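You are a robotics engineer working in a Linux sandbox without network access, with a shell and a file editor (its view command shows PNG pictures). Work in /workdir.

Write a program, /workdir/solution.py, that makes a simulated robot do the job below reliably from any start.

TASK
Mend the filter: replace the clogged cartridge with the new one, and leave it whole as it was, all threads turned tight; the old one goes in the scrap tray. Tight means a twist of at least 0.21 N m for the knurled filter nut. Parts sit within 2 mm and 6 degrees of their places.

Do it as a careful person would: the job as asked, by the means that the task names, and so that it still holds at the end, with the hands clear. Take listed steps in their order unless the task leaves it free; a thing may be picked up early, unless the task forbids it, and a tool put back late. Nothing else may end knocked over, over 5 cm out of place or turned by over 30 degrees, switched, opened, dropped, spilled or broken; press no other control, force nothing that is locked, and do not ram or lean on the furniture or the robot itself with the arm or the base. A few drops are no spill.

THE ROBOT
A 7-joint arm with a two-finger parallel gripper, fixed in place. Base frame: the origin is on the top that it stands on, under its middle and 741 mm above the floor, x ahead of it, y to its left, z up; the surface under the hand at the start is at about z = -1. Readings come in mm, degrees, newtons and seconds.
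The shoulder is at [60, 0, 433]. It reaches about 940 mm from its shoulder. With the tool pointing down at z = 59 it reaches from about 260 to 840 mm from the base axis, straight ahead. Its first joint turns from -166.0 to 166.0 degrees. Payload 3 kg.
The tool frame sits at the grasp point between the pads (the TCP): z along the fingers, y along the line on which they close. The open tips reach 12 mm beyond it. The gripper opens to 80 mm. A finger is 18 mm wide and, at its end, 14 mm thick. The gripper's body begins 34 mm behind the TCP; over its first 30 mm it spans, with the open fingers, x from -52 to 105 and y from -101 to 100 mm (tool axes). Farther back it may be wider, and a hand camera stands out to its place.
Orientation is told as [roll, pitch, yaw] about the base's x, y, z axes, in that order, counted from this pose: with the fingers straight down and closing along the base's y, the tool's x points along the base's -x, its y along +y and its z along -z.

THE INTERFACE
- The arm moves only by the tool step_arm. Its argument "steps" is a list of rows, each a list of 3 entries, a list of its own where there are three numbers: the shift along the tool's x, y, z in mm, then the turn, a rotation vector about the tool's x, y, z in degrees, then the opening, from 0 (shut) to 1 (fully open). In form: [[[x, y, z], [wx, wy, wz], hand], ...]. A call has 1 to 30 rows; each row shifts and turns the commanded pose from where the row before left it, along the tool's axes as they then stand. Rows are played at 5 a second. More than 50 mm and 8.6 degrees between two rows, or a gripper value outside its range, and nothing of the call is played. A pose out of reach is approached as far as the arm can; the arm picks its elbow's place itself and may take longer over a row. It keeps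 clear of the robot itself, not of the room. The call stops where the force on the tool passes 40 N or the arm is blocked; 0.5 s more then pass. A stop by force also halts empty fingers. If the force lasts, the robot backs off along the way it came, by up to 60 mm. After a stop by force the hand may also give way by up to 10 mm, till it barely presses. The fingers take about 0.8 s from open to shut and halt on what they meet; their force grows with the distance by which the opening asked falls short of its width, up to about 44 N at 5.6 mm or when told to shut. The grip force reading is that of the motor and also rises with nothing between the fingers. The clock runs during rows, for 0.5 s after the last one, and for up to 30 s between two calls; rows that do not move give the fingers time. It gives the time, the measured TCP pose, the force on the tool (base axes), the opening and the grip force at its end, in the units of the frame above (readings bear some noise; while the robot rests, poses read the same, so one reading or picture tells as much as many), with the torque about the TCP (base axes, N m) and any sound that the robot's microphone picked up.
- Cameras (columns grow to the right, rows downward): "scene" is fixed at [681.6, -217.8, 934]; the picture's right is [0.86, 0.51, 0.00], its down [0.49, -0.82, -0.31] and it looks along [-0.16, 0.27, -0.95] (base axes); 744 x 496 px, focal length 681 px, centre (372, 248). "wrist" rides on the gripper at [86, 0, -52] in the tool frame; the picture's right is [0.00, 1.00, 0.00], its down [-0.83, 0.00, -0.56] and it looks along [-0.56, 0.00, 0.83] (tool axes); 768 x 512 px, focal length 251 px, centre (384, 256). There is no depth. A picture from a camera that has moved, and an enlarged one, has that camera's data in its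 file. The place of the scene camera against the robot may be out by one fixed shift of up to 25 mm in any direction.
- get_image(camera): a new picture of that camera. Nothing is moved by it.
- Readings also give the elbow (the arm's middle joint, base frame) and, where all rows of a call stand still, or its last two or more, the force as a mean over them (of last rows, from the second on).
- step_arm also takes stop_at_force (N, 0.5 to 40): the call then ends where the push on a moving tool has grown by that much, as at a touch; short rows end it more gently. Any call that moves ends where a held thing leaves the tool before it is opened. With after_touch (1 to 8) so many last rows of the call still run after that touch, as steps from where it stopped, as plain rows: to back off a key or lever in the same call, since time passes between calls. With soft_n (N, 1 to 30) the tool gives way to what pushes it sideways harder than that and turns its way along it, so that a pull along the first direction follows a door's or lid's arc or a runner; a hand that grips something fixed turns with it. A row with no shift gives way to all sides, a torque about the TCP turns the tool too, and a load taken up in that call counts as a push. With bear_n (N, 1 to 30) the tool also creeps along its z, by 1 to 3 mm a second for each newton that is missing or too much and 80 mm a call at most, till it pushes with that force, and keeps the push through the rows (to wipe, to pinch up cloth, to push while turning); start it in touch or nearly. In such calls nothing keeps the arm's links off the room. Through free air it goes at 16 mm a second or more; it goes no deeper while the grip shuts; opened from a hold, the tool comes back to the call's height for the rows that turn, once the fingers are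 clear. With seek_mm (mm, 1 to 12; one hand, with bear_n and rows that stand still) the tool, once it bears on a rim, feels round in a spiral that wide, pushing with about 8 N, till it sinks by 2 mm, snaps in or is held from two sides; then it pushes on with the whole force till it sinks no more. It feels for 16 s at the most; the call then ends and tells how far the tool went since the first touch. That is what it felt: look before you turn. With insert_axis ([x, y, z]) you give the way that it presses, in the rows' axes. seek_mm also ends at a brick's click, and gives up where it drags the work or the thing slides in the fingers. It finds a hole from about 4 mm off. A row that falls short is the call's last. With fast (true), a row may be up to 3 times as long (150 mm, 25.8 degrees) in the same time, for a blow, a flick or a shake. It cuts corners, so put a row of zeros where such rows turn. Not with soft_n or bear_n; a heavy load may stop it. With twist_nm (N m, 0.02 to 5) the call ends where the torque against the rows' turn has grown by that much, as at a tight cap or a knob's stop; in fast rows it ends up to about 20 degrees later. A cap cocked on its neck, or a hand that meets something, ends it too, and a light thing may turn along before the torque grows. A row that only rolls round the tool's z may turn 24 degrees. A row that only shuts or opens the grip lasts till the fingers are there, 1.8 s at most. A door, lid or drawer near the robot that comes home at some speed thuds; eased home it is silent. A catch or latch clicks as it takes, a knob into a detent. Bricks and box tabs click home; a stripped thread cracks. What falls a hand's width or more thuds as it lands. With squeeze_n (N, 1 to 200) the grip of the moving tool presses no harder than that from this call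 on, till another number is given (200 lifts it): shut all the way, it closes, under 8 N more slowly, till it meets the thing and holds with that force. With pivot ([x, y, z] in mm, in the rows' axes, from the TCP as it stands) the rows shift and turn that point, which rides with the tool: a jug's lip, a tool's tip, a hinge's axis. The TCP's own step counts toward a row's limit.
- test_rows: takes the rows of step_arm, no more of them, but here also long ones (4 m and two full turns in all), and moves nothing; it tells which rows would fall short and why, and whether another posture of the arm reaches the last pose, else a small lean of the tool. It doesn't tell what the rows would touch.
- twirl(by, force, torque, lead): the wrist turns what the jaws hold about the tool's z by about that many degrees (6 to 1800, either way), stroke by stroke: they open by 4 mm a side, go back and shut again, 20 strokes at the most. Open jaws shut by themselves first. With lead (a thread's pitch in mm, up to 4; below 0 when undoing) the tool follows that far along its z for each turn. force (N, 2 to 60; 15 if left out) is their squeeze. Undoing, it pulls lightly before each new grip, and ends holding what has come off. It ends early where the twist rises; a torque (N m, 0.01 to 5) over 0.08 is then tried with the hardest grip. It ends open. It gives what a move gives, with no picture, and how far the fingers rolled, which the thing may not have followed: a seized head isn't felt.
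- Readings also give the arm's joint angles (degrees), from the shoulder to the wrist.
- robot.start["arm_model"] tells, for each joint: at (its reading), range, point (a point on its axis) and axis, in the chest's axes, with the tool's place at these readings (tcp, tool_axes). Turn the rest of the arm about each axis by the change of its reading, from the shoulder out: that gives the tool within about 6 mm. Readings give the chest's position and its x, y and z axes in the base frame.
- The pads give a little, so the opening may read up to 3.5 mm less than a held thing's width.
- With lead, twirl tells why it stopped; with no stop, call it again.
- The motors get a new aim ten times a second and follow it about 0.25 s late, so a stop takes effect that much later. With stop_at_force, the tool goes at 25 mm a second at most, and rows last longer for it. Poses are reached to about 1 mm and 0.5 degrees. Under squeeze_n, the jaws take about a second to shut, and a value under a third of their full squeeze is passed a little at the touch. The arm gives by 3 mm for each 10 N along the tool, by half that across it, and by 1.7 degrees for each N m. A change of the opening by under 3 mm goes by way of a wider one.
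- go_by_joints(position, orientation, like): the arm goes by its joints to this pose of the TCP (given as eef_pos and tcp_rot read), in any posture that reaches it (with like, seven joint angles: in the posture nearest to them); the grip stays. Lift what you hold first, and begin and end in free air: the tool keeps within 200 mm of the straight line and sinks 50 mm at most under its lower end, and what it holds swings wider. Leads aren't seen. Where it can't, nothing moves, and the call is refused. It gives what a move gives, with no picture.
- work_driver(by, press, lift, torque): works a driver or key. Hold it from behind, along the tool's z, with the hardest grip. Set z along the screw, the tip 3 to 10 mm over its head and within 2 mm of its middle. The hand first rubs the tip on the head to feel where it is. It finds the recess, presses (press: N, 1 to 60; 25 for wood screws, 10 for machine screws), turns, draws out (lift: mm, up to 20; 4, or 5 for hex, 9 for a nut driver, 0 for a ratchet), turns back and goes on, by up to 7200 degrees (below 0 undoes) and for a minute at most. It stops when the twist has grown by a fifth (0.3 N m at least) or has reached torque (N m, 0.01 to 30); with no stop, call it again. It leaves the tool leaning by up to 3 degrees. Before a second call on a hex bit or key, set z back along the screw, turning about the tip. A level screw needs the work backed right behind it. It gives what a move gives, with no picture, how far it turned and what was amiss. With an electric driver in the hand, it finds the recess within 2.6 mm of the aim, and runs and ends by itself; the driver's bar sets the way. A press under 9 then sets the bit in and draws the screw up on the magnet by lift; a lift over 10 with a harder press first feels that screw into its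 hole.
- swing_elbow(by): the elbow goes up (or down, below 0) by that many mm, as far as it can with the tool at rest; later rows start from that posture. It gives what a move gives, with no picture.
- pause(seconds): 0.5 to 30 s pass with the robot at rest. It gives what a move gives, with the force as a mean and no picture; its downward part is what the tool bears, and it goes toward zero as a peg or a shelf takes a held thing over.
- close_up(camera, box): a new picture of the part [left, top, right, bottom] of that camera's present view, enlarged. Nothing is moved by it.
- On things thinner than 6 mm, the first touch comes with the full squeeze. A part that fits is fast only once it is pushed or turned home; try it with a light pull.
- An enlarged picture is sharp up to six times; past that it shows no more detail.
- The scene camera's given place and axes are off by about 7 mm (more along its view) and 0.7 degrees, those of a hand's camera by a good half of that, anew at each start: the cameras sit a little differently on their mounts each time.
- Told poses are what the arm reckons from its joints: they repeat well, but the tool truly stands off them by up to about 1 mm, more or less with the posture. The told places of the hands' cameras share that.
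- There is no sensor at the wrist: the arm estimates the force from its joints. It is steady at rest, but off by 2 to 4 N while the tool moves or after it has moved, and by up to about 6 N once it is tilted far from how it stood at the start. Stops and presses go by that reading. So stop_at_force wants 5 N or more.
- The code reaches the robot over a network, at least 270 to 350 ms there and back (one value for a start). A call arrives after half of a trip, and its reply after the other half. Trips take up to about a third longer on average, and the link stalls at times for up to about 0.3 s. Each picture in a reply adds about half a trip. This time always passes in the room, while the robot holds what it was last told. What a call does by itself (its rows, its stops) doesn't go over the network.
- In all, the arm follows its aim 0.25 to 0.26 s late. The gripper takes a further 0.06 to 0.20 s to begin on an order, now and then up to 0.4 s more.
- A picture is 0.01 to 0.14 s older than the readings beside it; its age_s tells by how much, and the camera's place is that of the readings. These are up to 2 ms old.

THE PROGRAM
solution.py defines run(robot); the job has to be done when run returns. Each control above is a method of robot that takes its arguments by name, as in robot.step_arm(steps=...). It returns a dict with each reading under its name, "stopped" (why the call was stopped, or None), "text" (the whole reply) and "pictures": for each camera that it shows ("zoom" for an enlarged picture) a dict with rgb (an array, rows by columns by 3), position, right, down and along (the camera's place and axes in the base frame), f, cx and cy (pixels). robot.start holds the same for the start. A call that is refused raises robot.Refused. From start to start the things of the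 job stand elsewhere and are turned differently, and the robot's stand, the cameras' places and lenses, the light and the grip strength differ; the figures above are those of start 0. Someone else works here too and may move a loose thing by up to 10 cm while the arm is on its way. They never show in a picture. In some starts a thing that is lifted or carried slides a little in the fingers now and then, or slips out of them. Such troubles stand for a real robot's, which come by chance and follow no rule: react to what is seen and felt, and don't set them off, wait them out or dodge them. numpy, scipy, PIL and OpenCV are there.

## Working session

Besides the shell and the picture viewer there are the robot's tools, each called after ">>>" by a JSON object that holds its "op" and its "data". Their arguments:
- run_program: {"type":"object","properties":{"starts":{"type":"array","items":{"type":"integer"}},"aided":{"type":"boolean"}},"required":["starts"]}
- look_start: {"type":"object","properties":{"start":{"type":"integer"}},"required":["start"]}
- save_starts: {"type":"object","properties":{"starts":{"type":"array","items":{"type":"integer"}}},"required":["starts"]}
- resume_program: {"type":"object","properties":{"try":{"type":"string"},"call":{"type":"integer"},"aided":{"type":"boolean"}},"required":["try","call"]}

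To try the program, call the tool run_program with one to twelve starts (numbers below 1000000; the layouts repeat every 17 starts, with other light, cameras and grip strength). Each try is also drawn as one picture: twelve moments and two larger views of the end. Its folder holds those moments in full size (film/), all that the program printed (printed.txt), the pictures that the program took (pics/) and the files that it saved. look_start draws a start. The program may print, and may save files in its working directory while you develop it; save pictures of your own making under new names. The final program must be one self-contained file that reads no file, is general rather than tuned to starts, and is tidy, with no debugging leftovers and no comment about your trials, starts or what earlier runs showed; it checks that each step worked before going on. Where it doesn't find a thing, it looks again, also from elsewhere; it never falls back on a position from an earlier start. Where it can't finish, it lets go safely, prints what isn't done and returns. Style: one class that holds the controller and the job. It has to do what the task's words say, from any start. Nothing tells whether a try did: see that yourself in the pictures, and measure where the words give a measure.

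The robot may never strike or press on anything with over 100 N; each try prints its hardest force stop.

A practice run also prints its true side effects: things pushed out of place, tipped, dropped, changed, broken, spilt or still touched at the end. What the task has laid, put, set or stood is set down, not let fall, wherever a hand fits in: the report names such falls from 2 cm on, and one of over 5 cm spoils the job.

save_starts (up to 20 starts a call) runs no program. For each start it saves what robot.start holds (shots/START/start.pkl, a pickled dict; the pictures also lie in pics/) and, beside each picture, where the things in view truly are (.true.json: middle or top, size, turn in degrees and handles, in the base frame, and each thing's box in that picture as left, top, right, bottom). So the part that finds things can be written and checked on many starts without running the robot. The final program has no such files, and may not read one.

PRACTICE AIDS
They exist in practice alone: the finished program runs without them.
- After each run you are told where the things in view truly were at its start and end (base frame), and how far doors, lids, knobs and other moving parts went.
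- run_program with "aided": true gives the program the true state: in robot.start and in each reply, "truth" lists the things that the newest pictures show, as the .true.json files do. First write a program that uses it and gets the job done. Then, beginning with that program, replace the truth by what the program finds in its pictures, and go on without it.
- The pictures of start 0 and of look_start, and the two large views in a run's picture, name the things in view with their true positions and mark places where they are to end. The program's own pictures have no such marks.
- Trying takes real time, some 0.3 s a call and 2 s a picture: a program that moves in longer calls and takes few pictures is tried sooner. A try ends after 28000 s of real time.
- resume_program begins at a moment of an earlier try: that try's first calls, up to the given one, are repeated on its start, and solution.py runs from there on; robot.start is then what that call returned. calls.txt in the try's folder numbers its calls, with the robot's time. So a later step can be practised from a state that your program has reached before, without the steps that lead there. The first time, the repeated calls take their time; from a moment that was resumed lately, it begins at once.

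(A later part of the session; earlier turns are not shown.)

View /workdir/m.png

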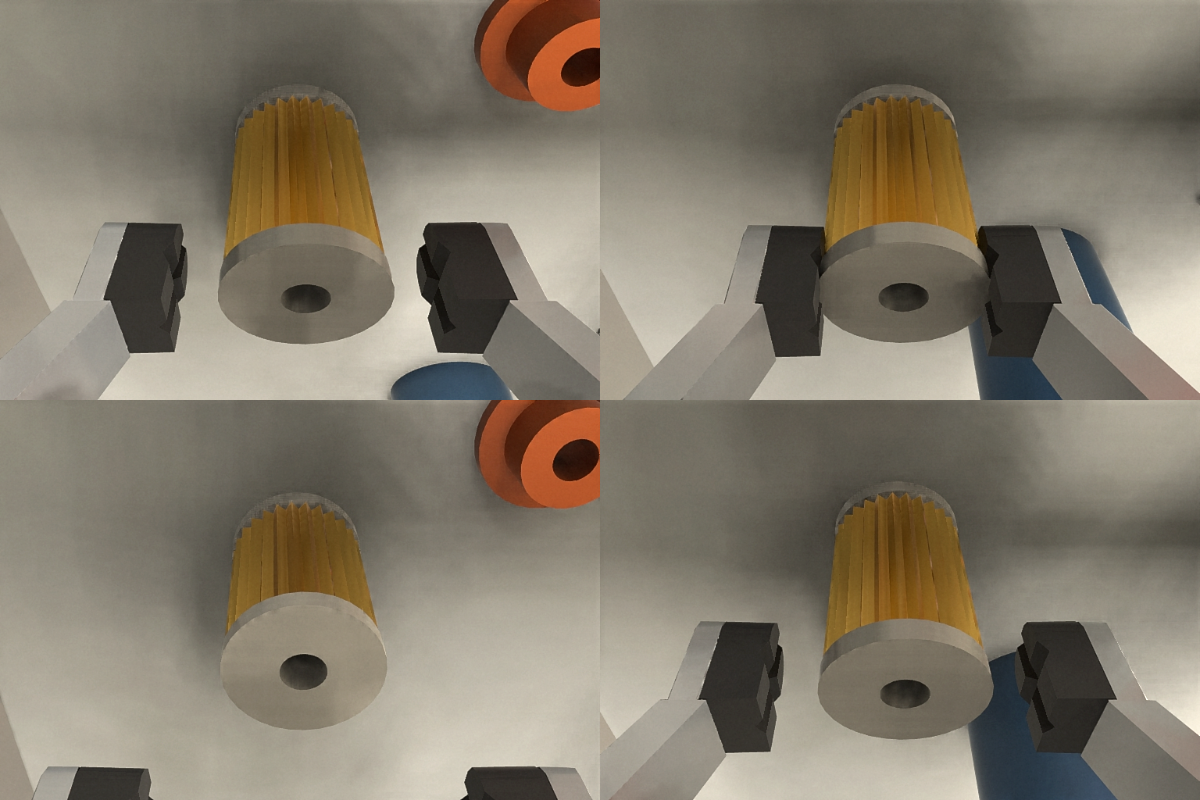

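>>> {"op": "run_program", "data": {"starts": [37,38,39,40,41,1042,20043,300044,4545,56046,607047,7848], "aided": false}}

```text
start 37: the program ran to its end; ended at 660 s after 381 calls; force stops 0; side effects: none; picture: runs/021_start37/film.png
truly, at the start (base frame, mm): new cartridge middle [682.0, -107.0, 22.0], turned 48.0 degrees; filter cover middle [660.0, -11.0, 61.0], turned 0.0 degrees; knurled filter nut middle [660.0, -11.0, 106.0], turned 0.0 degrees; scrap tray top [526.0, -175.0, 3.0], turned 1.0 degrees; scrap tray middle [526.0, -175.0, 10.0], turned -179.0 degrees; red cloth middle [291.0, -98.0, 16.0], its own corners [[352.0, -107.0, -1.0], [280.0, -169.0, 1.0], [243.0, -73.0, -1.0], [241.0, -95.0, 59.0]], 20% lying open
truly, at the end (base frame, mm): filter cover middle [660.0, -12.0, 61.0], turned 165.0 degrees; knurled filter nut middle [660.0, -11.0, 106.0], turned -79.0 degrees; clogged cartridge middle [528.0, -176.0, 26.0], turned 0.0 degrees; scrap tray top [526.0, -175.0, 3.0], turned 1.0 degrees; scrap tray middle [526.0, -175.0, 10.0], turned -179.0 degrees; red cloth middle [291.0, -98.0, 16.0], its own corners [[352.0, -107.0, -1.0], [280.0, -169.0, 1.0], [243.0, -73.0, -1.0], [241.0, -95.0, 59.0]], 20% lying open
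Trying again: the new cartridge slipped out of the fingers.
The filter is mended.

start 38: the program ran to its end; ended at 543 s after 342 calls; force stops 0; side effects: none; picture: runs/021_start38/film.png
truly, at the start (base frame, mm): new cartridge middle [563.0, -100.0, 22.0], turned -125.0 degrees; filter cover middle [610.0, 39.0, 61.0], turned 0.0 degrees; knurled filter nut middle [610.0, 39.0, 106.0], turned 0.0 degrees; scrap tray top [436.0, -68.0, 3.0], turned -49.0 degrees; blue cloth middle [241.0, 128.0, 15.0], its own corners [[238.0, 183.0, -1.0], [208.0, 139.0, -1.0], [244.0, 48.0, 1.0], [312.0, 134.0, 0.0]], 24% lying open; filter leaflet middle [649.0, 218.0, 131.0], turned 12.0 degrees
truly, at the end (base frame, mm): filter cover middle [609.0, 39.0, 61.0], turned 0.0 degrees; knurled filter nut middle [610.0, 39.0, 106.0], turned -58.0 degrees; clogged cartridge middle [435.0, -68.0, 26.0], turned 0.0 degrees; scrap tray top [436.0, -68.0, 3.0], turned -49.0 degrees; scrap tray middle [436.0, -68.0, 10.0], turned 131.0 degrees; red cloth middle [241.0, -47.0, 16.0], its own corners [[302.0, -57.0, -1.0], [230.0, -118.0, 1.0], [193.0, -23.0, -1.0], [191.0, -45.0, 59.0]], 20% lying open; filter leaflet middle [649.0, 218.0, 131.0], turned 12.0 degrees; blue cloth middle [241.0, 128.0, 15.0], its own corners [[238.0, 183.0, -1.0], [208.0, 139.0, -1.0], [244.0, 48.0, 1.0], [312.0, 134.0, 0.0]], 24% lying open
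The filter is mended.

start 39: the program ran to its end; ended at 591 s after 354 calls; force stops 0; side effects: none; picture: runs/021_start39/film.png
truly, at the start (base frame, mm): new cartridge middle [668.0, -38.0, 22.0], turned 154.0 degrees; filter cover middle [760.0, 89.0, 61.0], turned 0.0 degrees; knurled filter nut middle [760.0, 89.0, 106.0], turned 0.0 degrees; scrap tray top [610.0, 99.0, 3.0], turned 180.0 degrees; blue cloth middle [391.0, 178.0, 15.0], its own corners [[388.0, 233.0, -1.0], [358.0, 189.0, -1.0], [394.0, 98.0, 1.0], [462.0, 184.0, 0.0]], 24% lying open
truly, at the end (base frame, mm): filter cover middle [760.0, 89.0, 61.0], turned 15.0 degrees; knurled filter nut middle [760.0, 89.0, 106.0], turned -123.0 degrees; clogged cartridge middle [610.0, 99.0, 26.0], turned -30.0 degrees; scrap tray top [610.0, 99.0, 3.0], turned 180.0 degrees; scrap tray middle [610.0, 99.0, 10.0], turned 0.0 degrees; filter leaflet middle [817.0, 323.0, 131.0], turned 13.0 degrees; blue cloth middle [391.0, 178.0, 15.0], its own corners [[388.0, 233.0, -1.0], [358.0, 189.0, -1.0], [394.0, 98.0, 1.0], [462.0, 184.0, 0.0]], 24% lying open; red cloth middle [391.0, 2.0, 16.0], its own corners [[452.0, -7.0, -1.0], [380.0, -69.0, 1.0], [343.0, 27.0, -1.0], [342.0, 5.0, 59.0]], 20% lying open
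The filter is mended.

start 40: the program ran to its end; ended at 558 s after 345 calls; force stops 0; side effects: none; picture: runs/021_start40/film.png
truly, at the start (base frame, mm): new cartridge middle [475.0, -56.0, 22.0], turned -112.0 degrees; filter cover middle [660.0, 89.0, 61.0], turned 0.0 degrees; knurled filter nut middle [660.0, 89.0, 106.0], turned 0.0 degrees; scrap tray top [519.0, 74.0, 3.0], turned -20.0 degrees; blue cloth middle [291.0, 178.0, 15.0], its own corners [[288.0, 233.0, -1.0], [258.0, 189.0, -1.0], [294.0, 98.0, 1.0], [362.0, 184.0, 0.0]], 24% lying open
truly, at the end (base frame, mm): filter cover middle [660.0, 89.0, 61.0], turned 1.0 degrees; knurled filter nut middle [660.0, 89.0, 106.0], turned -63.0 degrees; clogged cartridge middle [520.0, 75.0, 26.0], turned 0.0 degrees; scrap tray top [519.0, 74.0, 3.0], turned -20.0 degrees; scrap tray middle [519.0, 74.0, 10.0], turned 160.0 degrees; red cloth middle [291.0, 2.0, 16.0], its own corners [[352.0, -7.0, -1.0], [280.0, -69.0, 1.0], [243.0, 27.0, -1.0], [242.0, 5.0, 59.0]], 20% lying open; blue cloth middle [291.0, 178.0, 15.0], its own corners [[288.0, 233.0, -1.0], [258.0, 189.0, -1.0], [294.0, 98.0, 1.0], [362.0, 184.0, 0.0]], 24% lying open; filter leaflet middle [773.0, 375.0, 131.0], turned 0.0 degrees
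The filter is mended.

start 41: the program ran to its end; ended at 738 s after 431 calls; force stops 1, the hardest at 40 N; side effects: none; picture: runs/021_start41/film.png
truly, at the start (base frame, mm): new cartridge middle [650.0, -128.0, 22.0], turned -166.0 degrees; filter cover middle [660.0, -11.0, 61.0], turned 0.0 degrees; knurled filter nut middle [660.0, -11.0, 106.0], turned 0.0 degrees; scrap tray top [510.0, -1.0, 3.0], turned 180.0 degrees; red cloth middle [291.0, -97.0, 16.0], its own corners [[352.0, -107.0, -1.0], [280.0, -168.0, 1.0], [243.0, -73.0, -1.0], [242.0, -95.0, 59.0]], 20% lying open; scrap tray middle [510.0, -1.0, 10.0], turned 0.0 degrees; blue cloth middle [291.0, 78.0, 15.0], its own corners [[288.0, 133.0, -1.0], [258.0, 89.0, -1.0], [294.0, -2.0, 1.0], [362.0, 84.0, 0.0]], 24% lying open
truly, at the end (base frame, mm): filter cover middle [660.0, -11.0, 61.0], turned 0.0 degrees; knurled filter nut middle [660.0, -11.0, 106.0], turned -76.0 degrees; clogged cartridge middle [510.0, 0.0, 26.0], turned -8.0 degrees; scrap tray top [510.0, -1.0, 3.0], turned 180.0 degrees; scrap tray middle [510.0, -1.0, 10.0], turned 0.0 degrees; filter leaflet middle [630.0, 222.0, 131.0], turned 14.0 degrees; blue cloth middle [291.0, 78.0, 15.0], its own corners [[288.0, 133.0, -1.0], [258.0, 89.0, -1.0], [294.0, -2.0, 1.0], [362.0, 84.0, 0.0]], 24% lying open; red cloth middle [291.0, -97.0, 16.0], its own corners [[352.0, -107.0, -1.0], [280.0, -168.0, 1.0], [243.0, -73.0, -1.0], [242.0, -95.0, 59.0]], 20% lying open
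Trying again: the filter nut slipped out of the fingers.
Trying again: the filter nut slipped out of the fingers.
The filter is mended.

start 1042: the program ran to its end; ended at 560 s after 341 calls; force stops 0; side effects: none; picture: runs/021_start1042/film.png
truly, at the start (base frame, mm): new cartridge middle [668.0, -38.0, 22.0], turned 154.0 degrees; filter cover middle [760.0, 89.0, 61.0], turned 0.0 degrees; knurled filter nut middle [760.0, 89.0, 106.0], turned 0.0 degrees; scrap tray top [610.0, 99.0, 3.0], turned 180.0 degrees; red cloth middle [391.0, 3.0, 16.0], its own corners [[452.0, -7.0, -1.0], [380.0, -68.0, 1.0], [343.0, 27.0, -1.0], [342.0, 5.0, 59.0]], 20% lying open
truly, at the end (base frame, mm): filter cover middle [761.0, 89.0, 61.0], turned 15.0 degrees; knurled filter nut middle [760.0, 89.0, 106.0], turned -46.0 degrees; clogged cartridge middle [611.0, 98.0, 26.0], turned -30.0 degrees; scrap tray top [610.0, 99.0, 3.0], turned 180.0 degrees; scrap tray middle [610.0, 99.0, 10.0], turned 0.0 degrees; filter leaflet middle [817.0, 324.0, 131.0], turned 13.0 degrees; blue cloth middle [391.0, 178.0, 15.0], its own corners [[388.0, 233.0, -1.0], [358.0, 189.0, -1.0], [394.0, 98.0, 1.0], [462.0, 184.0, 0.0]], 24% lying open; red cloth middle [391.0, 3.0, 16.0], its own corners [[452.0, -7.0, -1.0], [380.0, -68.0, 1.0], [343.0, 27.0, -1.0], [342.0, 5.0, 59.0]], 20% lying open
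The filter is mended.

start 20043: the program ran to its end; ended at 566 s after 344 calls; force stops 0; side effects: none; picture: runs/021_start20043/film.png
truly, at the start (base frame, mm): new cartridge middle [553.0, -78.0, 22.0], turned 94.0 degrees; filter cover middle [610.0, 39.0, 61.0], turned 0.0 degrees; knurled filter nut middle [610.0, 39.0, 106.0], turned 0.0 degrees; scrap tray top [460.0, 49.0, 3.0], turned 180.0 degrees; filter leaflet middle [648.0, 293.0, 131.0], turned -16.0 degrees; scrap tray middle [460.0, 49.0, 10.0], turned 0.0 degrees; blue cloth middle [241.0, 128.0, 15.0], its own corners [[238.0, 183.0, -1.0], [208.0, 139.0, -1.0], [244.0, 48.0, 1.0], [312.0, 134.0, 0.0]], 24% lying open
truly, at the end (base frame, mm): filter cover middle [611.0, 38.0, 61.0], turned -30.0 degrees; knurled filter nut middle [610.0, 39.0, 106.0], turned -59.0 degrees; clogged cartridge middle [460.0, 49.0, 26.0], turned 0.0 degrees; scrap tray top [460.0, 49.0, 3.0], turned 180.0 degrees; scrap tray middle [460.0, 49.0, 10.0], turned 0.0 degrees; filter leaflet middle [648.0, 293.0, 131.0], turned -16.0 degrees; blue cloth middle [241.0, 128.0, 15.0], its own corners [[238.0, 183.0, -1.0], [208.0, 139.0, -1.0], [244.0, 48.0, 1.0], [312.0, 134.0, 0.0]], 24% lying open
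The filter is mended.

start 300044: the program ran to its end; ended at 591 s after 343 calls; force stops 0; side effects: none; picture: runs/021_start300044/film.png
truly, at the start (base frame, mm): new cartridge middle [683.0, -100.0, 22.0], turned -22.0 degrees; filter cover middle [710.0, -11.0, 61.0], turned 0.0 degrees; knurled filter nut middle [710.0, -11.0, 106.0], turned 0.0 degrees; scrap tray top [565.0, -38.0, 3.0], turned -42.0 degrees; filter leaflet middle [591.0, 288.0, 131.0], turned 7.0 degrees; blue cloth middle [341.0, 78.0, 15.0], its own corners [[338.0, 133.0, -1.0], [308.0, 89.0, -1.0], [344.0, -2.0, 1.0], [412.0, 84.0, 0.0]], 24% lying open; scrap tray middle [565.0, -38.0, 10.0], turned 138.0 degrees; red cloth middle [341.0, -98.0, 16.0], its own corners [[402.0, -107.0, -1.0], [330.0, -169.0, 1.0], [293.0, -73.0, -1.0], [291.0, -95.0, 59.0]], 20% lying open
truly, at the end (base frame, mm): filter cover middle [710.0, -11.0, 61.0], turned -15.0 degrees; knurled filter nut middle [710.0, -11.0, 106.0], turned -72.0 degrees; clogged cartridge middle [565.0, -38.0, 26.0], turned -1.0 degrees; scrap tray top [565.0, -38.0, 3.0], turned -42.0 degrees; scrap tray middle [565.0, -38.0, 10.0], turned 138.0 degrees; filter leaflet middle [591.0, 288.0, 131.0], turned 7.0 degrees; red cloth middle [341.0, -98.0, 16.0], its own corners [[402.0, -107.0, -1.0], [330.0, -169.0, 1.0], [293.0, -73.0, -1.0], [291.0, -95.0, 59.0]], 20% lying open; blue cloth middle [341.0, 78.0, 15.0], its own corners [[338.0, 133.0, -1.0], [308.0, 89.0, -1.0], [344.0, -2.0, 1.0], [412.0, 84.0, 0.0]], 24% lying open
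The filter is mended.

start 4545: the program ran to its end; ended at 602 s after 375 calls; force stops 0; side effects: none; picture: runs/021_start4545/film.png
truly, at the start (base frame, mm): new cartridge middle [475.0, -56.0, 22.0], turned -112.0 degrees; filter cover middle [660.0, 89.0, 61.0], turned 0.0 degrees; knurled filter nut middle [660.0, 89.0, 106.0], turned 0.0 degrees; scrap tray top [519.0, 74.0, 3.0], turned -20.0 degrees; scrap tray middle [519.0, 74.0, 10.0], turned 160.0 degrees; red cloth middle [291.0, 2.0, 16.0], its own corners [[352.0, -7.0, -1.0], [280.0, -69.0, 1.0], [243.0, 27.0, -1.0], [242.0, 5.0, 59.0]], 20% lying open; blue cloth middle [291.0, 178.0, 15.0], its own corners [[288.0, 233.0, -1.0], [258.0, 189.0, -1.0], [294.0, 98.0, 1.0], [362.0, 184.0, 0.0]], 24% lying open
truly, at the end (base frame, mm): filter cover middle [659.0, 89.0, 61.0], turned 17.0 degrees; knurled filter nut middle [660.0, 89.0, 106.0], turned -90.0 degrees; clogged cartridge middle [519.0, 74.0, 26.0], turned 0.0 degrees; scrap tray top [519.0, 74.0, 3.0], turned -20.0 degrees; scrap tray middle [519.0, 74.0, 10.0], turned 160.0 degrees; red cloth middle [291.0, 2.0, 16.0], its own corners [[352.0, -7.0, -1.0], [280.0, -69.0, 1.0], [243.0, 27.0, -1.0], [242.0, 5.0, 59.0]], 20% lying open; blue cloth middle [291.0, 178.0, 15.0], its own corners [[288.0, 233.0, -1.0], [258.0, 189.0, -1.0], [294.0, 98.0, 1.0], [362.0, 184.0, 0.0]], 24% lying open; filter leaflet middle [773.0, 375.0, 131.0], turned 0.0 degrees
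Trying again: the filter cover slipped out of the fingers.
The filter is mended.

start 56046: the program ran to its end; ended at 719 s after 408 calls; force stops 0; side effects: none; picture: runs/021_start56046/film.png
truly, at the start (base frame, mm): new cartridge middle [762.0, -172.0, 22.0], turned 127.0 degrees; filter cover middle [760.0, -11.0, 61.0], turned 0.0 degrees; knurled filter nut middle [760.0, -11.0, 106.0], turned 0.0 degrees; scrap tray top [610.0, -1.0, 3.0], turned 180.0 degrees; red cloth middle [391.0, -97.0, 16.0], its own corners [[452.0, -107.0, -1.0], [380.0, -168.0, 1.0], [343.0, -73.0, -1.0], [342.0, -95.0, 59.0]], 20% lying open
truly, at the end (base frame, mm): filter cover middle [760.0, -11.0, 61.0], turned 1.0 degrees; knurled filter nut middle [760.0, -11.0, 106.0], turned -77.0 degrees; clogged cartridge middle [610.0, 0.0, 26.0], turned 0.0 degrees; scrap tray top [610.0, -1.0, 3.0], turned 180.0 degrees; scrap tray middle [610.0, -1.0, 10.0], turned 0.0 degrees; filter leaflet middle [798.0, 302.0, 131.0], turned -2.0 degrees; blue cloth middle [391.0, 78.0, 15.0], its own corners [[388.0, 133.0, -1.0], [358.0, 89.0, -1.0], [394.0, -2.0, 1.0], [462.0, 84.0, 0.0]], 24% lying open; red cloth middle [391.0, -97.0, 16.0], its own corners [[452.0, -107.0, -1.0], [380.0, -168.0, 1.0], [343.0, -73.0, -1.0], [342.0, -95.0, 59.0]], 20% lying open
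Trying again: the new cartridge slipped out of the fingers.
Trying again: the new cartridge slipped out of the fingers.
The filter is mended.

start 607047: the program ran to its end; ended at 566 s after 344 calls; force stops 0; side effects: none; picture: runs/021_start607047/film.png
truly, at the start (base frame, mm): new cartridge middle [683.0, -100.0, 22.0], turned -22.0 degrees; filter cover middle [710.0, -11.0, 61.0], turned 0.0 degrees; knurled filter nut middle [710.0, -11.0, 106.0], turned 0.0 degrees; scrap tray top [565.0, -38.0, 3.0], turned -42.0 degrees; scrap tray middle [565.0, -38.0, 10.0], turned 138.0 degrees; red cloth middle [341.0, -98.0, 16.0], its own corners [[402.0, -107.0, -1.0], [330.0, -169.0, 1.0], [293.0, -73.0, -1.0], [291.0, -95.0, 59.0]], 20% lying open; blue cloth middle [341.0, 78.0, 15.0], its own corners [[338.0, 133.0, -1.0], [308.0, 89.0, -1.0], [344.0, -2.0, 1.0], [412.0, 84.0, 0.0]], 24% lying open; filter leaflet middle [591.0, 288.0, 131.0], turned 7.0 degrees
truly, at the end (base frame, mm): filter cover middle [711.0, -12.0, 61.0], turned -1.0 degrees; knurled filter nut middle [710.0, -11.0, 106.0], turned -58.0 degrees; clogged cartridge middle [565.0, -38.0, 26.0], turned 29.0 degrees; scrap tray top [565.0, -38.0, 3.0], turned -42.0 degrees; scrap tray middle [565.0, -38.0, 10.0], turned 138.0 degrees; filter leaflet middle [591.0, 288.0, 131.0], turned 7.0 degrees; red cloth middle [341.0, -98.0, 16.0], its own corners [[402.0, -107.0, -1.0], [330.0, -169.0, 1.0], [293.0, -73.0, -1.0], [291.0, -95.0, 59.0]], 20% lying open; blue cloth middle [341.0, 78.0, 15.0], its own corners [[338.0, 133.0, -1.0], [308.0, 89.0, -1.0], [344.0, -2.0, 1.0], [412.0, 84.0, 0.0]], 24% lying open
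The filter is mended.

start 7848: the program ran to its end; ended at 584 s after 355 calls; force stops 0; side effects: none; picture: runs/021_start7848/film.png
truly, at the start (base frame, mm): new cartridge middle [683.0, -100.0, 22.0], turned -22.0 degrees; filter cover middle [710.0, -11.0, 61.0], turned 0.0 degrees; knurled filter nut middle [710.0, -11.0, 106.0], turned 0.0 degrees; scrap tray top [565.0, -38.0, 3.0], turned -42.0 degrees; filter leaflet middle [591.0, 288.0, 131.0], turned 7.0 degrees; blue cloth middle [341.0, 78.0, 15.0], its own corners [[338.0, 133.0, -1.0], [308.0, 89.0, -1.0], [344.0, -2.0, 1.0], [412.0, 84.0, 0.0]], 24% lying open; scrap tray middle [565.0, -38.0, 10.0], turned 138.0 degrees; red cloth middle [341.0, -98.0, 16.0], its own corners [[402.0, -107.0, -1.0], [330.0, -169.0, 1.0], [293.0, -73.0, -1.0], [291.0, -95.0, 59.0]], 20% lying open
truly, at the end (base frame, mm): filter cover middle [710.0, -11.0, 61.0], turned -15.0 degrees; knurled filter nut middle [710.0, -11.0, 106.0], turned -91.0 degrees; clogged cartridge middle [565.0, -39.0, 26.0], turned 0.0 degrees; scrap tray top [565.0, -38.0, 3.0], turned -42.0 degrees; scrap tray middle [565.0, -38.0, 10.0], turned 138.0 degrees; filter leaflet middle [591.0, 288.0, 131.0], turned 7.0 degrees; red cloth middle [341.0, -98.0, 16.0], its own corners [[402.0, -107.0, -1.0], [330.0, -169.0, 1.0], [293.0, -73.0, -1.0], [291.0, -95.0, 59.0]], 20% lying open; blue cloth middle [341.0, 78.0, 15.0], its own corners [[338.0, 133.0, -1.0], [308.0, 89.0, -1.0], [344.0, -2.0, 1.0], [412.0, 84.0, 0.0]], 24% lying open
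The filter is mended.
```

```bash
cd /workdir && grep -n -i "force\|stop" runs/021_start41/calls.txt | cut -c1-220 | head -60; sed -n 1,5p runs/021_start41/calls.txt | cut -c1-200
```

```text
1 1.7 s step_arm
2 2.2 s get_image
3 3.9 s step_arm
4 4.3 s get_image
5 5.8 s step_arm
```

View /workdir/runs/021_start41/film.png

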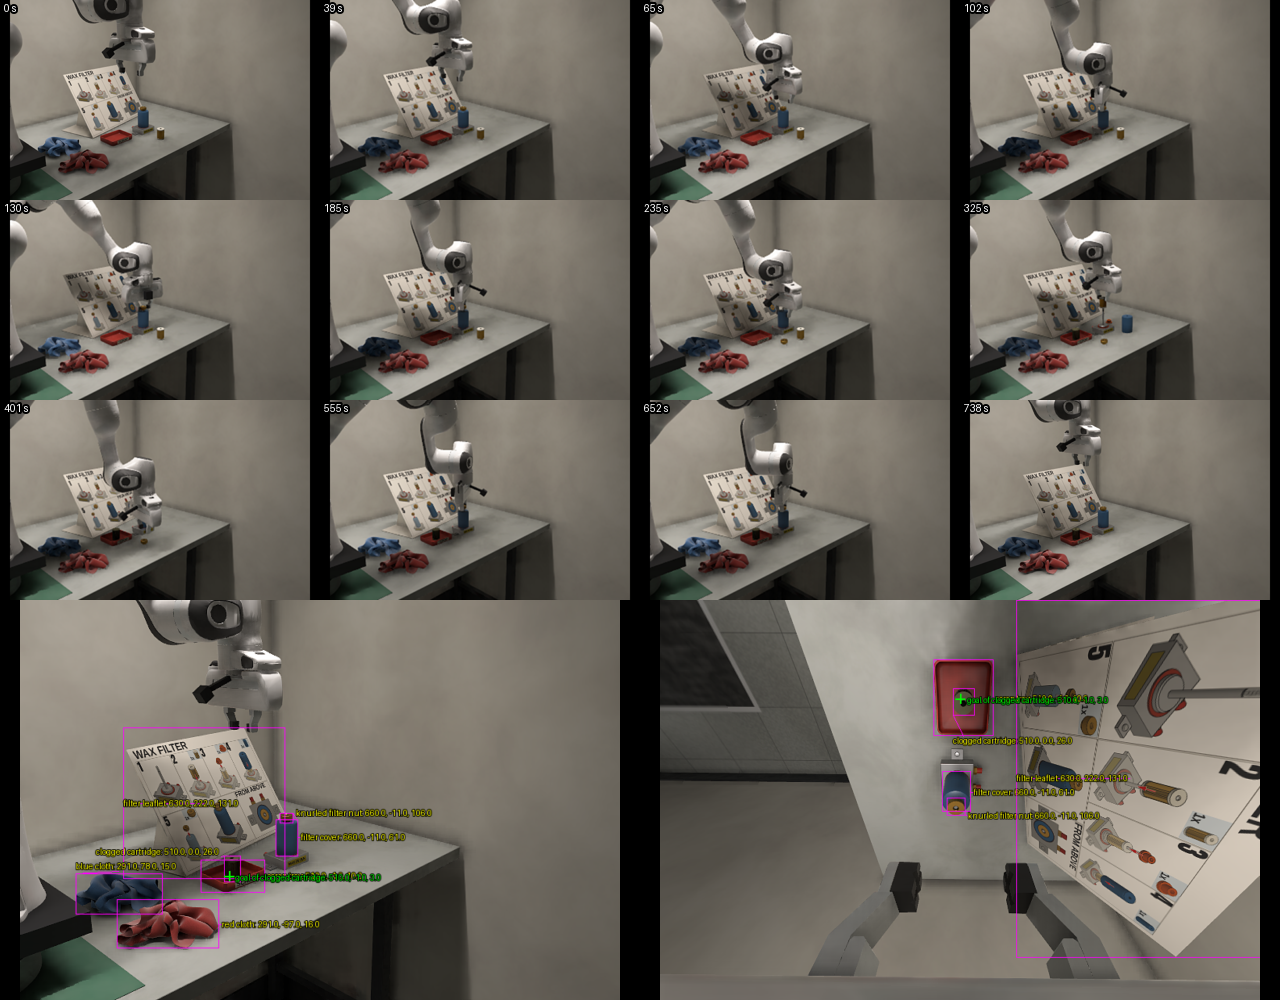

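```bash
cd /workdir/dev && cp main.py main_v24of24.py && cat main.py devwrap.py > ../solution.py && cat devwrap.py && cat tw.py
```

```text
# ---- development logger
import json as _json, inspect as _inspect, traceback as _tb
np.set_printoptions(precision=1, suppress=True, linewidth=200)
_N={NUT:'knurled filter nut',COVER:'filter cover',KEEPER:'cartridge keeper',OLD:'clogged cartridge',NEW:'new cartridge'}
_TR=[]
class _Log:
    def __init__(s, robot):
        s._r = robot; s.start = robot.start; s.Refused = robot.Refused; s.log = []; s.n = 0; s.T={}; s.t=0
        s._add('start', {}, robot.start)
    def _add(s, name, k, r):
        e = {a: b for a, b in r.items() if a not in ('pictures', 'text', 'arm_model', 'chest axes', 'chest position')}
        if e.get('truth'):
            e['truth'] = [t for t in e['truth'] if 'centre' in t]; s.T.update({t['name']:t for t in e['truth']})
        e.update(n=s.n, call=name, args={a: b for a, b in k.items() if a != 'steps'}, rows=len(k.get('steps', [])), pics=list(r.get('pictures', {})),
                 stack=[f.function for f in _inspect.stack(0)[2:12] if 'solution' in f.filename and f.function[0] not in '_<'])
        s.t=r.get('time',s.t); s.log.append(e); s.n += 1
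        if 'seek_mm' in k: _TR.append(f'{s.n-1} t{s.t:.0f} SEEK '+r['text'].split('chest axes')[1][55:260].replace('\n',' '))
        if 'twist_nm' in k: _TR.append(f"{s.n-1} t{s.t:.0f} twist {k['twist_nm']} {bool(r['stopped'])} yaw {r['tcp_rot'][2]} tq {r['ft_torque'][2]} grip {r['gripper_force']}")
        if name=='go_by_joints': _TR.append(f"{s.n-1} t{s.t:.0f} EXC UNTWIST {r['joint angles']} {r['stopped']}")
        if r.get('heard'): _TR.append(f"{s.n-1} t{s.t:.0f} HEARD {r['heard']}")
    def __getattr__(s, name):
        def _f(**k):
            r = getattr(s._r, name)(**k); s._add(name, k, r); return r
        return _f
_like=likeness; _last=[0]
def likeness(views,part,pose):
    v=_like(views,part,pose); _last.append(v); return v
def _wrap(name):
    f=getattr(FilterJob,name)
    def _g(s,*a,**k):
        L=s.robot; d=' '.join(x.name for x in a if isinstance(x,Part))
        if name not in('confirm','examine'): _TR.append(f'{L.n-1} t{L.t:.0f} > {name} {d}')
        del _last[:]
        try: r=f(s,*a,**k)
        except Exception as e:
            if not hasattr(e,'_seen'): e._seen=1; _TR.append(f'{L.n-1} t{L.t:.0f} EXC {e} at {s.measured()[0]}')
            raise
        if name in('confirm','examine'):
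            t=L.T.get(_N[a[0]]); m=f'{L.n-1} t{L.t:.0f}   {name} {d} like {max(_last):.2f} '
            m+='NONE' if r is None else f'mid {middle_of(a[0],r)} tilt {tilt_of(r.axis):.1f}'
            if t: m+=f" | true {t['centre']} {t['tilt']}" if r is None else f" | err {middle_of(a[0],r)-t['centre']} {t['tilt']}"
            _TR.append(m)
        if name=='survey': _TR.append(f'mount {s.mount} rod {s.rod} leaflet {len(s.leaflet)} spots {len(s.spots)} tray {s.tray and s.tray.middle}'); L.log[0].update(mount=s.mount,cast=s.cast,rod=s.rod)
        if name in('close_on','let_go'): _TR[-1]+=f" {s.measured()[0]} w {s.reading['width']}"
        return r
    setattr(FilterJob,name,_g)
for _n in 'survey confirm examine search take set_down slide_on unscrew_nut screw_nut close_on let_go locate_tray free_hand drag_clear'.split():
    if hasattr(FilterJob,_n): _wrap(_n)
_run = run
def run(robot):
    L = _Log(robot)
    try: _run(L)
    finally:
        _json.dump(L.log, open('log.json', 'w'), default=lambda o: o.tolist()); open('trace.txt','w').write('\n'.join(_TR)+'\n')
from dv import *
import sys
for run in sys.argv[1:]:
    L=log(run); print('==',run); 
    idx=[e['n'] for e in L if 'twist_nm' in e['args']]
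    for e in L[idx[-5]-3:idx[-1]+6]:
        t=[t for t in e.get('truth') or [] if 'nut' in t['name']]
        if 'twist_nm' in e['args']: p=L[e['n']-1]; print(f" twist {e['args']['twist_nm']} {bool(e['stopped'])} yaw {p['tcp_rot'][2]}->{e['tcp_rot'][2]} tq {p['ft_torque'][2]}->{e['ft_torque'][2]} F {e['ft_force']} grip {e['gripper_force']} nut",t and t[0]['yaw'])
        elif e['call'] in('close_up','get_image') and t: print('   seen yaw',t[0]['yaw'],end='')
    print()
```

>>> {"op": "run_program", "data": {"starts": [41], "aided": true}}

```text
start 41: the program ran to its end; ended at 598 s after 354 calls; force stops 0; side effects: none; picture: runs/022_start41/film.png
truly, at the start (base frame, mm): new cartridge middle [650.0, -128.0, 22.0], turned -166.0 degrees; filter cover middle [660.0, -11.0, 61.0], turned 0.0 degrees; knurled filter nut middle [660.0, -11.0, 106.0], turned 0.0 degrees; scrap tray top [510.0, -1.0, 3.0], turned 180.0 degrees; red cloth middle [291.0, -97.0, 16.0], its own corners [[352.0, -107.0, -1.0], [280.0, -168.0, 1.0], [243.0, -73.0, -1.0], [242.0, -95.0, 59.0]], 20% lying open; scrap tray middle [510.0, -1.0, 10.0], turned 0.0 degrees; blue cloth middle [291.0, 78.0, 15.0], its own corners [[288.0, 133.0, -1.0], [258.0, 89.0, -1.0], [294.0, -2.0, 1.0], [362.0, 84.0, 0.0]], 24% lying open
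truly, at the end (base frame, mm): filter cover middle [660.0, -12.0, 61.0], turned 0.0 degrees; knurled filter nut middle [660.0, -11.0, 106.0], turned -47.0 degrees; clogged cartridge middle [510.0, -1.0, 26.0], turned 0.0 degrees; scrap tray top [510.0, -1.0, 3.0], turned 180.0 degrees; scrap tray middle [510.0, -1.0, 10.0], turned 0.0 degrees; filter leaflet middle [630.0, 222.0, 131.0], turned 14.0 degrees; blue cloth middle [291.0, 78.0, 15.0], its own corners [[288.0, 133.0, -1.0], [258.0, 89.0, -1.0], [294.0, -2.0, 1.0], [362.0, 84.0, 0.0]], 24% lying open; red cloth middle [291.0, -97.0, 16.0], its own corners [[352.0, -107.0, -1.0], [280.0, -168.0, 1.0], [243.0, -73.0, -1.0], [242.0, -95.0, 59.0]], 20% lying open
The filter is mended.
```

```bash
cd /workdir && cp dev/main.py solution.py && awk '{printf "%s:%s:%s ", $1,$2,substr($4,1,4)}' runs/021_start41/calls.txt | fold -w 220 | sed -n 15,32p; cat runs/021_start41/pics/$(ls runs/021_start41/pics | grep zoom.json | head -1); ls runs/021_start41/pics | grep png | tr '\n' ' '
```

```text
:step 218:365.3:clos 219:366.7:test 220:368.3:step 221:370.5:step 222:370.9:clos 223:373.3:step 224:374.6:step 225:375.1:clos 226:377.7:step 227:378.8:step 228:379.1:clos 229:380.6:step 230:387.5:step 231:388.9:step 232:
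389.2:clos 233:390.9:step 234:392.1:step 235:393.2:step 236:393.6:clos 237:396.1:step 238:396.4:clos 239:397.8:test 240:399.5:step 241:401.2:step 242:404.2:step 243:404.6:clos 244:406.4:step 245:407.8:step 246:408.3:clos
 247:410.1:step 248:411.8:step 249:413.1:step 250:415.5:step 251:415.9:get_ 252:417.7:step 253:418.1:get_ 254:421.5:step 255:421.9:clos 256:423.4:step 257:427.5:step 258:427.9:clos 259:429.4:step 260:433.5:step 261:433.8
:clos 262:436.1:test 263:437.6:step 264:444.5:step 265:446.5:step 266:446.9:clos 267:449.3:step 268:450.5:step 269:450.9:clos 270:451.9:test 271:453.0:step 272:457.9:step 273:458.3:get_ 274:461.2:step 275:462.5:step 276:
464.0:step 277:465.7:step 278:469.2:step 279:469.6:get_ 280:471.4:step 281:471.8:get_ 282:474.9:step 283:475.3:clos 284:476.9:step 285:480.9:step 286:481.3:clos 287:482.8:step 288:486.9:step 289:487.3:clos 290:488.9:test
 291:490.4:step 292:495.5:step 293:497.9:step 294:498.3:clos 295:499.8:step 296:501.3:step 297:501.7:clos 298:502.6:test 299:507.0:step 300:507.3:get_ 301:510.5:step 302:511.9:step 303:513.5:step 304:515.2:step 305:517.3
:step 306:517.7:clos 307:519.0:test 308:520.7:step 309:525.0:step 310:527.0:step 311:527.3:clos 312:529.1:step 313:530.3:step 314:530.7:clos 315:532.2:step 316:534.3:step 317:535.4:step 318:535.9:clos 319:537.3:step 320:
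539.2:step 321:539.6:clos 322:543.6:step 323:544.9:step 324:546.2:step 325:547.3:step 326:547.7:clos 327:549.7:step 328:551.5:step 329:554.8:step 330:555.1:clos 331:556.5:step 332:558.3:step 333:559.4:step 334:563.3:step
 335:564.6:step 336:567.9:step 337:568.2:clos 338:569.6:step 339:571.6:step 340:572.8:step 341:576.6:step 342:578.4:step 343:581.6:step 344:582.0:clos 345:583.4:step 346:584.9:step 347:586.0:step 348:589.9:step 349:592.2
:step 350:595.4:step 351:595.8:clos 352:597.2:step 353:599.2:step 354:600.2:step 355:604.3:step 356:606.1:step 357:609.3:step 358:609.8:clos 359:611.1:step 360:613.0:step 361:614.1:step 362:618.0:step 363:619.7:step 364:
623.0:step 365:623.4:clos 366:624.9:step 367:626.2:step 368:627.2:step 369:631.1:step 370:632.9:step 371:636.2:step 372:636.5:clos 373:638.0:step 374:640.0:step 375:641.0:step 376:645.2:step 377:646.5:step 378:649.8:step
 379:650.1:clos 380:651.5:step 381:653.3:step 382:654.4:step 383:658.3:step 384:660.0:step 385:663.4:step 386:663.8:clos 387:665.2:step 388:666.7:step 389:667.7:step 390:671.6:step 391:673.4:step 392:676.6:step 393:677.1
:clos 394:678.4:step 395:680.5:step 396:681.7:step 397:683.7:step 398:685.0:step 399:686.1:step 400:686.5:clos 401:687.8:step 402:689.7:step 403:694.0:step 404:695.4:step 405:697.8:step 406:698.2:clos 407:699.6:step 408:
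701.4:step 409:702.5:step 410:703.9:step 411:705.1:step 412:706.8:step 413:707.3:clos 414:708.6:step 415:710.2:step 416:713.8:step 417:715.1:step 418:716.4:step 419:716.9:clos 420:718.2:step 421:720.2:step 422:725.4:step
 423:726.7:step 424:728.0:step 425:729.9:step 426:730.3:clos 427:731.9:step 428:733.4:step 429:733.8:get_ 430:735.5:step 431:737.6:step {"position": [578.3, -9.3, 282.6], "right": [0.0006, 1.0, 0.0009], "down": [0.8276, -0.001, 0.5614], "along": [0.5614, 0.0005, -0.8276], "f": 922.3, "cx": 382.2, "cy": 434.2, "age_s": 0.016}000_scene.png 000_wrist.png 002_wrist.png 004_wrist.png 007_wrist.png 009_wrist.png 012_zoom.png 014_zoom.png 017_zoom.png 020_zoom.png 022_zoom.png 025_zoom.png 028_wrist.png 030_wrist.png 033_zoom.png 037_zoom.png 041_zoom.png 045_zoom.png 050_zoom.png 057_zoom.png 066_zoom.png 073_zoom.png 081_zoom.png 089_zoom.png 096_zoom.png 103_zoom.png 111_zoom.png 119_zoom.png 125_zoom.png 133_wrist.png 135_wrist.png 137_zoom.png 141_zoom.png 144_zoom.png 148_zoom.png 152_zoom.png 156_zoom.png 160_wrist.png 166_zoom.png 168_zoom.png 172_zoom.png 175_zoom.png 180_wrist.png 185_zoom.png 189_zoom.png 191_wrist.png 195_zoom.png 198_zoom.png 203_wrist.png 208_zoom.png 211_wrist.png 214_zoom.png 219_zoom.png 222_zoom.png 225_zoom.png 229_zoom.png 233_zoom.png 235_zoom.png 240_zoom.png 243_zoom.png 246_zoom.png 249_zoom.png 254_zoom.png 256_zoom.png 260_zoom.png 263_zoom.png 266_zoom.png 271_zoom.png 275_zoom.png 277_zoom.png 283_zoom.png 286_zoom.png 291_wrist.png 293_wrist.png 295_zoom.png 299_zoom.png 302_zoom.png 308_zoom.png 311_zoom.png 315_wrist.png 321_wrist.png 324_wrist.png 326_zoom.png 329_zoom.png 332_zoom.png 338_zoom.png 341_zoom.png 344_wrist.png 350_zoom.png 356_zoom.png 359_zoom.png 363_zoom.png 366_zoom.png 371_zoom.png 376_zoom.png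 383_zoom.png 390_zoom.png 398_zoom.png 405_zoom.png 413_zoom.png 420_zoom.png 427_zoom.png 435_zoom.png 442_zoom.png 450_zoom.png 456_zoom.png 463_zoom.png 469_zoom.png 477_zoom.png 480_wrist.png 
```

```bash
cd /workdir && python3 -c "
import cv2,numpy as np,json
N=['286_zoom','291_wrist','299_zoom','308_zoom','311_zoom','315_wrist','329_zoom','338_zoom','341_zoom','344_wrist','356_zoom','359_zoom','363_zoom','366_zoom','371_zoom','376_zoom']
ims=[]
for n in N:
    im=cv2.convertScaleAbs(cv2.resize(cv2.imread(f'runs/021_start41/pics/{n}.png'),(360,240)),alpha=1.2); j=json.load(open(f'runs/021_start41/pics/{n}.json'))
    cv2.putText(im,n,(4,16),0,.5,(0,255,0),1); ims.append(im); print(n,j['position'],j['along'])
cv2.imwrite('m.png',np.vstack([np.hstack(ims[i:i+4]) for i in range(0,16,4)]))"; awk '{printf "%s:%s:%s ", $1,$2,substr($4,1,1)}' runs/021_start41/calls.txt | cut -c1-2700
```

```text
286_zoom [482.5, -92.0, 75.7] [0.5413, -0.143, -0.8286]
291_wrist [349.3, -183.9, 331.2] [0.5632, -0.0001, -0.8263]
299_zoom [502.3, -217.9, 127.1] [0.4299, 0.3661, -0.8253]
308_zoom [567.2, -162.7, 116.0] [-0.3516, 0.0054, -0.9361]
311_zoom [567.0, -162.0, 125.9] [-0.3549, -0.0012, -0.9349]
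315_wrist [633.0, -306.8, 29.6] [0.4693, 0.8096, -0.3525]
329_zoom [631.0, -274.0, 137.9] [0.4328, 0.3591, -0.8269]
338_zoom [694.6, -229.0, 115.0] [-0.1405, -0.2312, -0.9627]
341_zoom [694.5, -229.2, 126.0] [-0.1404, -0.2311, -0.9627]
344_wrist [735.6, -188.7, 29.9] [0.0057, 0.9213, -0.3887]
356_zoom [652.3, -69.1, 66.0] [0.5438, -0.1492, -0.8259]
359_zoom [652.0, -68.9, 76.1] [0.5442, -0.1493, -0.8256]
363_zoom [574.7, -11.8, 186.2] [0.5502, 0.003, -0.835]
366_zoom [575.2, -11.0, 174.5] [0.5509, -0.0015, -0.8346]
371_zoom [674.0, 73.0, 213.0] [-0.0958, -0.5514, -0.8288]
376_zoom [710.4, -82.3, 172.5] [-0.3232, 0.4623, -0.8256]
1:1.7:s 2:2.2:g 3:3.9:s 4:4.3:g 5:5.8:s 6:6.2:g 7:8.7:s 8:9.1:g 9:11.3:s 10:11.7:c 11:13.5:s 12:13.8:c 13:19.9:s 14:20.3:c 15:24.9:s 16:25.3:c 17:29.0:s 18:29.4:c 19:33.5:s 20:33.9:c 21:38.5:s 22:38.9:g 23:41.1:s 24:41.4:g 25:44.6:s 26:45.0:c 27:46.6:s 28:50.7:s 29:51.1:c 30:52.7:s 31:56.8:s 32:57.2:c 33:59.9:s 34:65.0:s 35:65.5:c 36:67.3:s 37:69.2:s 38:71.0:s 39:71.4:c 40:72.8:s 41:74.3:s 42:77.6:s 43:79.3:s 44:82.6:s 45:83.0:c 46:84.3:s 47:86.3:s 48:89.6:s 49:91.8:s 50:95.2:s 51:95.5:c 52:96.9:s 53:98.3:s 54:101.6:s 55:103.3:s 56:106.6:s 57:107.0:c 58:108.3:s 59:109.8:s 60:113.2:s 61:114.9:s 62:118.2:s 63:118.5:c 64:119.9:s 65:121.4:s 66:124.7:s 67:126.8:s 68:130.0:s 69:130.4:c 70:131.9:s 71:133.4:s 72:136.7:s 73:139.0:s 74:142.2:s 75:142.6:c 76:144.0:s 77:145.3:s 78:148.6:s 79:150.7:s 80:154.0:s 81:154.4:c 82:155.9:s 83:157.1:s 84:160.5:s 85:162.2:s 86:165.6:s 87:166.0:c 88:167.3:s 89:169.0:s 90:172.3:s 91:173.9:s 92:175.6:s 93:178.9:s 94:179.3:c 95:180.6:s 96:182.1:s 97:185.5:s 98:187.6:s 99:187.9:c 100:189.1:t 101:190.2:s 102:194.8:s 103:196.2:s 104:197.8:s 105:199.8:s 106:200.2:g 107:202.1:s 108:202.5:g 109:205.8:s 110:206.2:c 111:207.7:s 112:211.8:s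 113:212.2:c 114:213.7:s 115:217.9:s 116:218.3:c 117:220.9:s 118:226.0:s 119:226.3:c 120:228.1:t 121:229.7:s 122:231.9:s 123:232.2:c 124:234.6:s 125:235.9:s 126:236.3:c 127:237.4:t 128:239.6:s 129:241.9:s 130:242.3:g 131:244.9:s 132:246.2:s 133:247.7:s 134:248.8:s 135:249.1:c 136:251.0:s 137:251.4:c 138:252.8:t 139:254.5:s 140:256.5:s 141:256.9:c 142:258.6:s 143:260.1:s 144:260.5:c 145:261.6:t 146:263.2:s 147:265.6:s 148:266.0:g 149:268.8:s 150:270.1:s 151:271.5:s 152:272.6:s 153:273.0:c 154:275.1:s 155:276.8:s 156:277.3:c 157:279.3:s 158:279.7:g 159:281.1:t 160:282.9:s 161:284.9:s 162:285.3:c 163:287.2:s 164:288.7:s 165:289.1:c 166:289.9:t 167:292.1:s 168:294.6:s 169:295.0:g 170:297.5:s 171:298.8:s 172:300.3:s 173:301.6:s 174:302.0:c 175:303.6:s 176:305.1:s 177:305.5:g 178:307.8:s 179:308.2:c 180:309.8:t 181:311.1:s 182:313.2:s 183:315.1:s 184:315.5:c 185:317.7:s 186:319.2:s 187:319.6:c 188:322.3:s 189:323.4:s 190:323.8:c 191:325.4:s 192:332.3:s 193:332.6:c 194:334.5:s 195:335.8:s 196:336.9:s 197:337.4:c 198:339.9:s 199:340.4:c 200:341.6:t 201:342.7:s 202:344.7:s 203:345.1:c 204:346.9:s 205:348.4:s 206:348.8:c 207:351.5:s 208:352.5:s 209:352.9:c 210:354.2:s 211:358.2:s 212:358.7:c 213:360.4:s 214:361.5:s 215:362.6:s 216:363.0:c 217:364.9:s 218:365.3:c 219:366.7:t 220:368.3:s 221:370.5:s 222:370.9:c 223:373.3:s 224:374.6:s 225:375.1:c 226:377.7:s 227:378.8:s 228:379.1:c 229:380.6:s 230:387.5:s 231:388.9:s 232:389.2:c 233:390.9:s 234:392.1:s 235:393.2:s 236:393.6:c 237:396.1:s 238:396.4:c 239:397.8:t 2
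```

View /workdir/m.png

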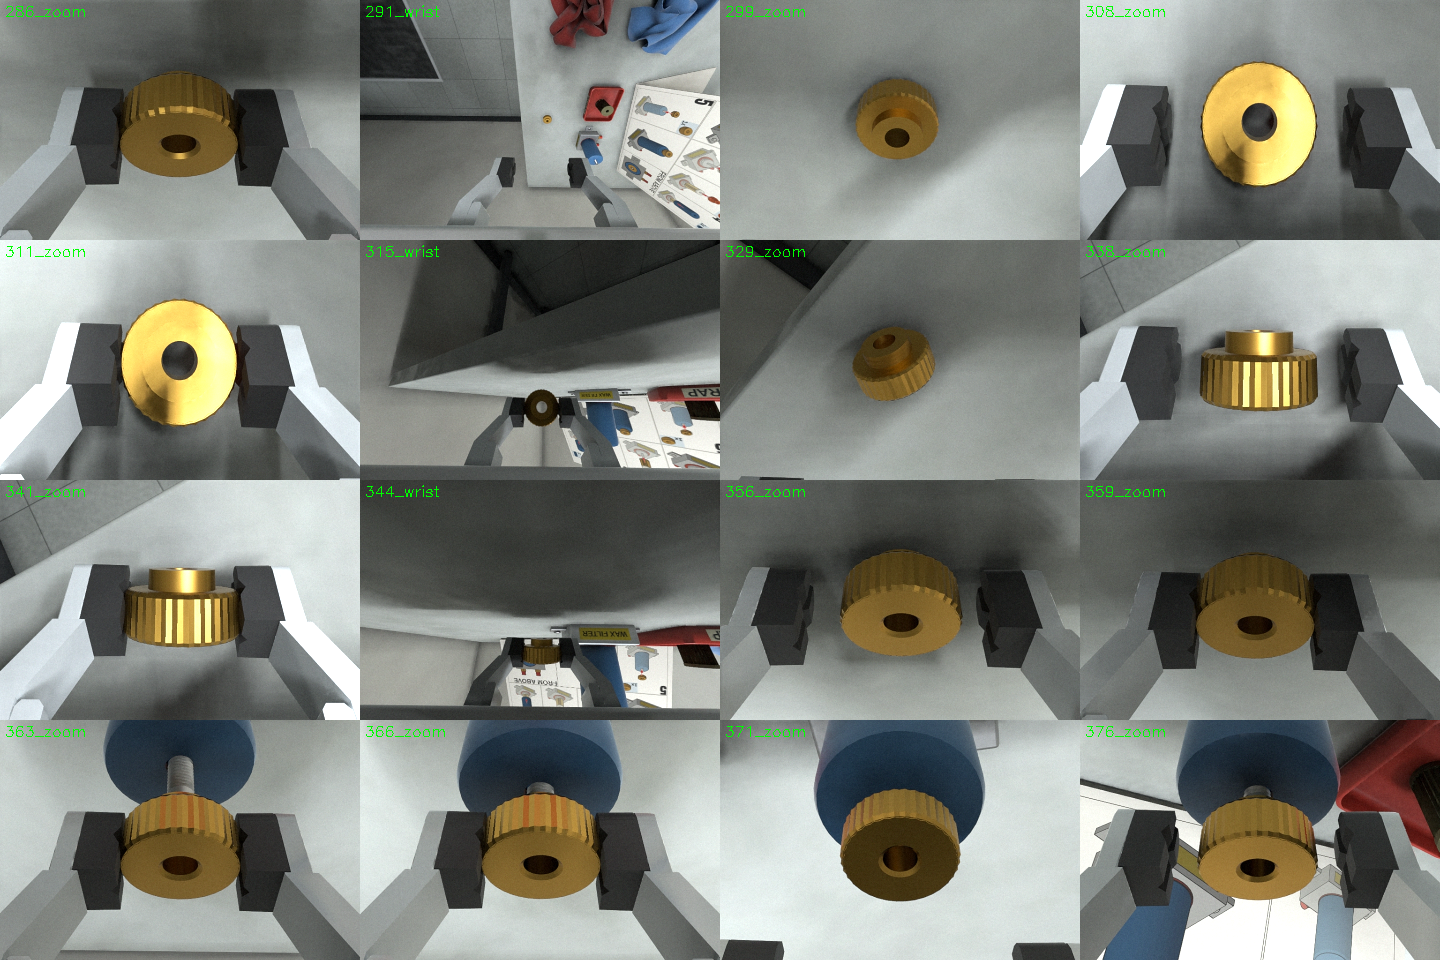

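```bash
cd /workdir && cat > solution.py <<'E'
def run(robot):
    s=robot.start
    print({k:s[k] for k in ('eef_pos','tcp_rot','ft_force','ft_torque','width','stopped','joint angles')})
E
```

```text
(no output)
```

>>> {"op": "resume_program", "data": {"try": "021_start41", "call": 397, "aided": true}}

```text
start 41: the program ran to its end; ended at 684 s after 0 calls; force stops 0; side effects: wf nut is still touched; picture: runs/023_start41/film.png
truly, at the start (base frame, mm): new cartridge middle [650.0, -128.0, 22.0], turned -166.0 degrees; filter cover middle [660.0, -11.0, 61.0], turned 0.0 degrees; knurled filter nut middle [660.0, -11.0, 106.0], turned 0.0 degrees; scrap tray top [510.0, -1.0, 3.0], turned 180.0 degrees; red cloth middle [291.0, -97.0, 16.0], its own corners [[352.0, -107.0, -1.0], [280.0, -168.0, 1.0], [243.0, -73.0, -1.0], [242.0, -95.0, 59.0]], 20% lying open; scrap tray middle [510.0, -1.0, 10.0], turned 0.0 degrees; blue cloth middle [291.0, 78.0, 15.0], its own corners [[288.0, 133.0, -1.0], [258.0, 89.0, -1.0], [294.0, -2.0, 1.0], [362.0, 84.0, 0.0]], 24% lying open
truly, at the end (base frame, mm): filter cover middle [660.0, -11.0, 61.0], turned 0.0 degrees; knurled filter nut middle [660.0, -11.0, 106.0], turned -74.0 degrees; clogged cartridge middle [510.0, 0.0, 26.0], turned -8.0 degrees; scrap tray top [510.0, -1.0, 3.0], turned 180.0 degrees; scrap tray middle [510.0, -1.0, 10.0], turned 0.0 degrees; filter leaflet middle [630.0, 222.0, 131.0], turned 14.0 degrees; red cloth middle [291.0, -97.0, 16.0], its own corners [[352.0, -107.0, -1.0], [280.0, -168.0, 1.0], [243.0, -73.0, -1.0], [242.0, -95.0, 59.0]], 20% lying open; blue cloth middle [291.0, 78.0, 15.0], its own corners [[288.0, 133.0, -1.0],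 [258.0, 89.0, -1.0], [294.0, -2.0, 1.0], [362.0, 84.0, 0.0]], 24% lying open
{'eef_pos': [659.0, -11.8, 112.5], 'tcp_rot': [0.0, -0.1, 59.5], 'ft_force': [0.8, -2.9, 0.4], 'ft_torque': [0.57, 0.25, 0.17], 'width': 28.7, 'stopped': 'stopped in row 7: the torque grew by the amount asked; the commanded pose is now the measured one', 'joint angles': [-26.7, 43.3, 24.4, 112.2, -32.9, 31.3, -39.1]}
```

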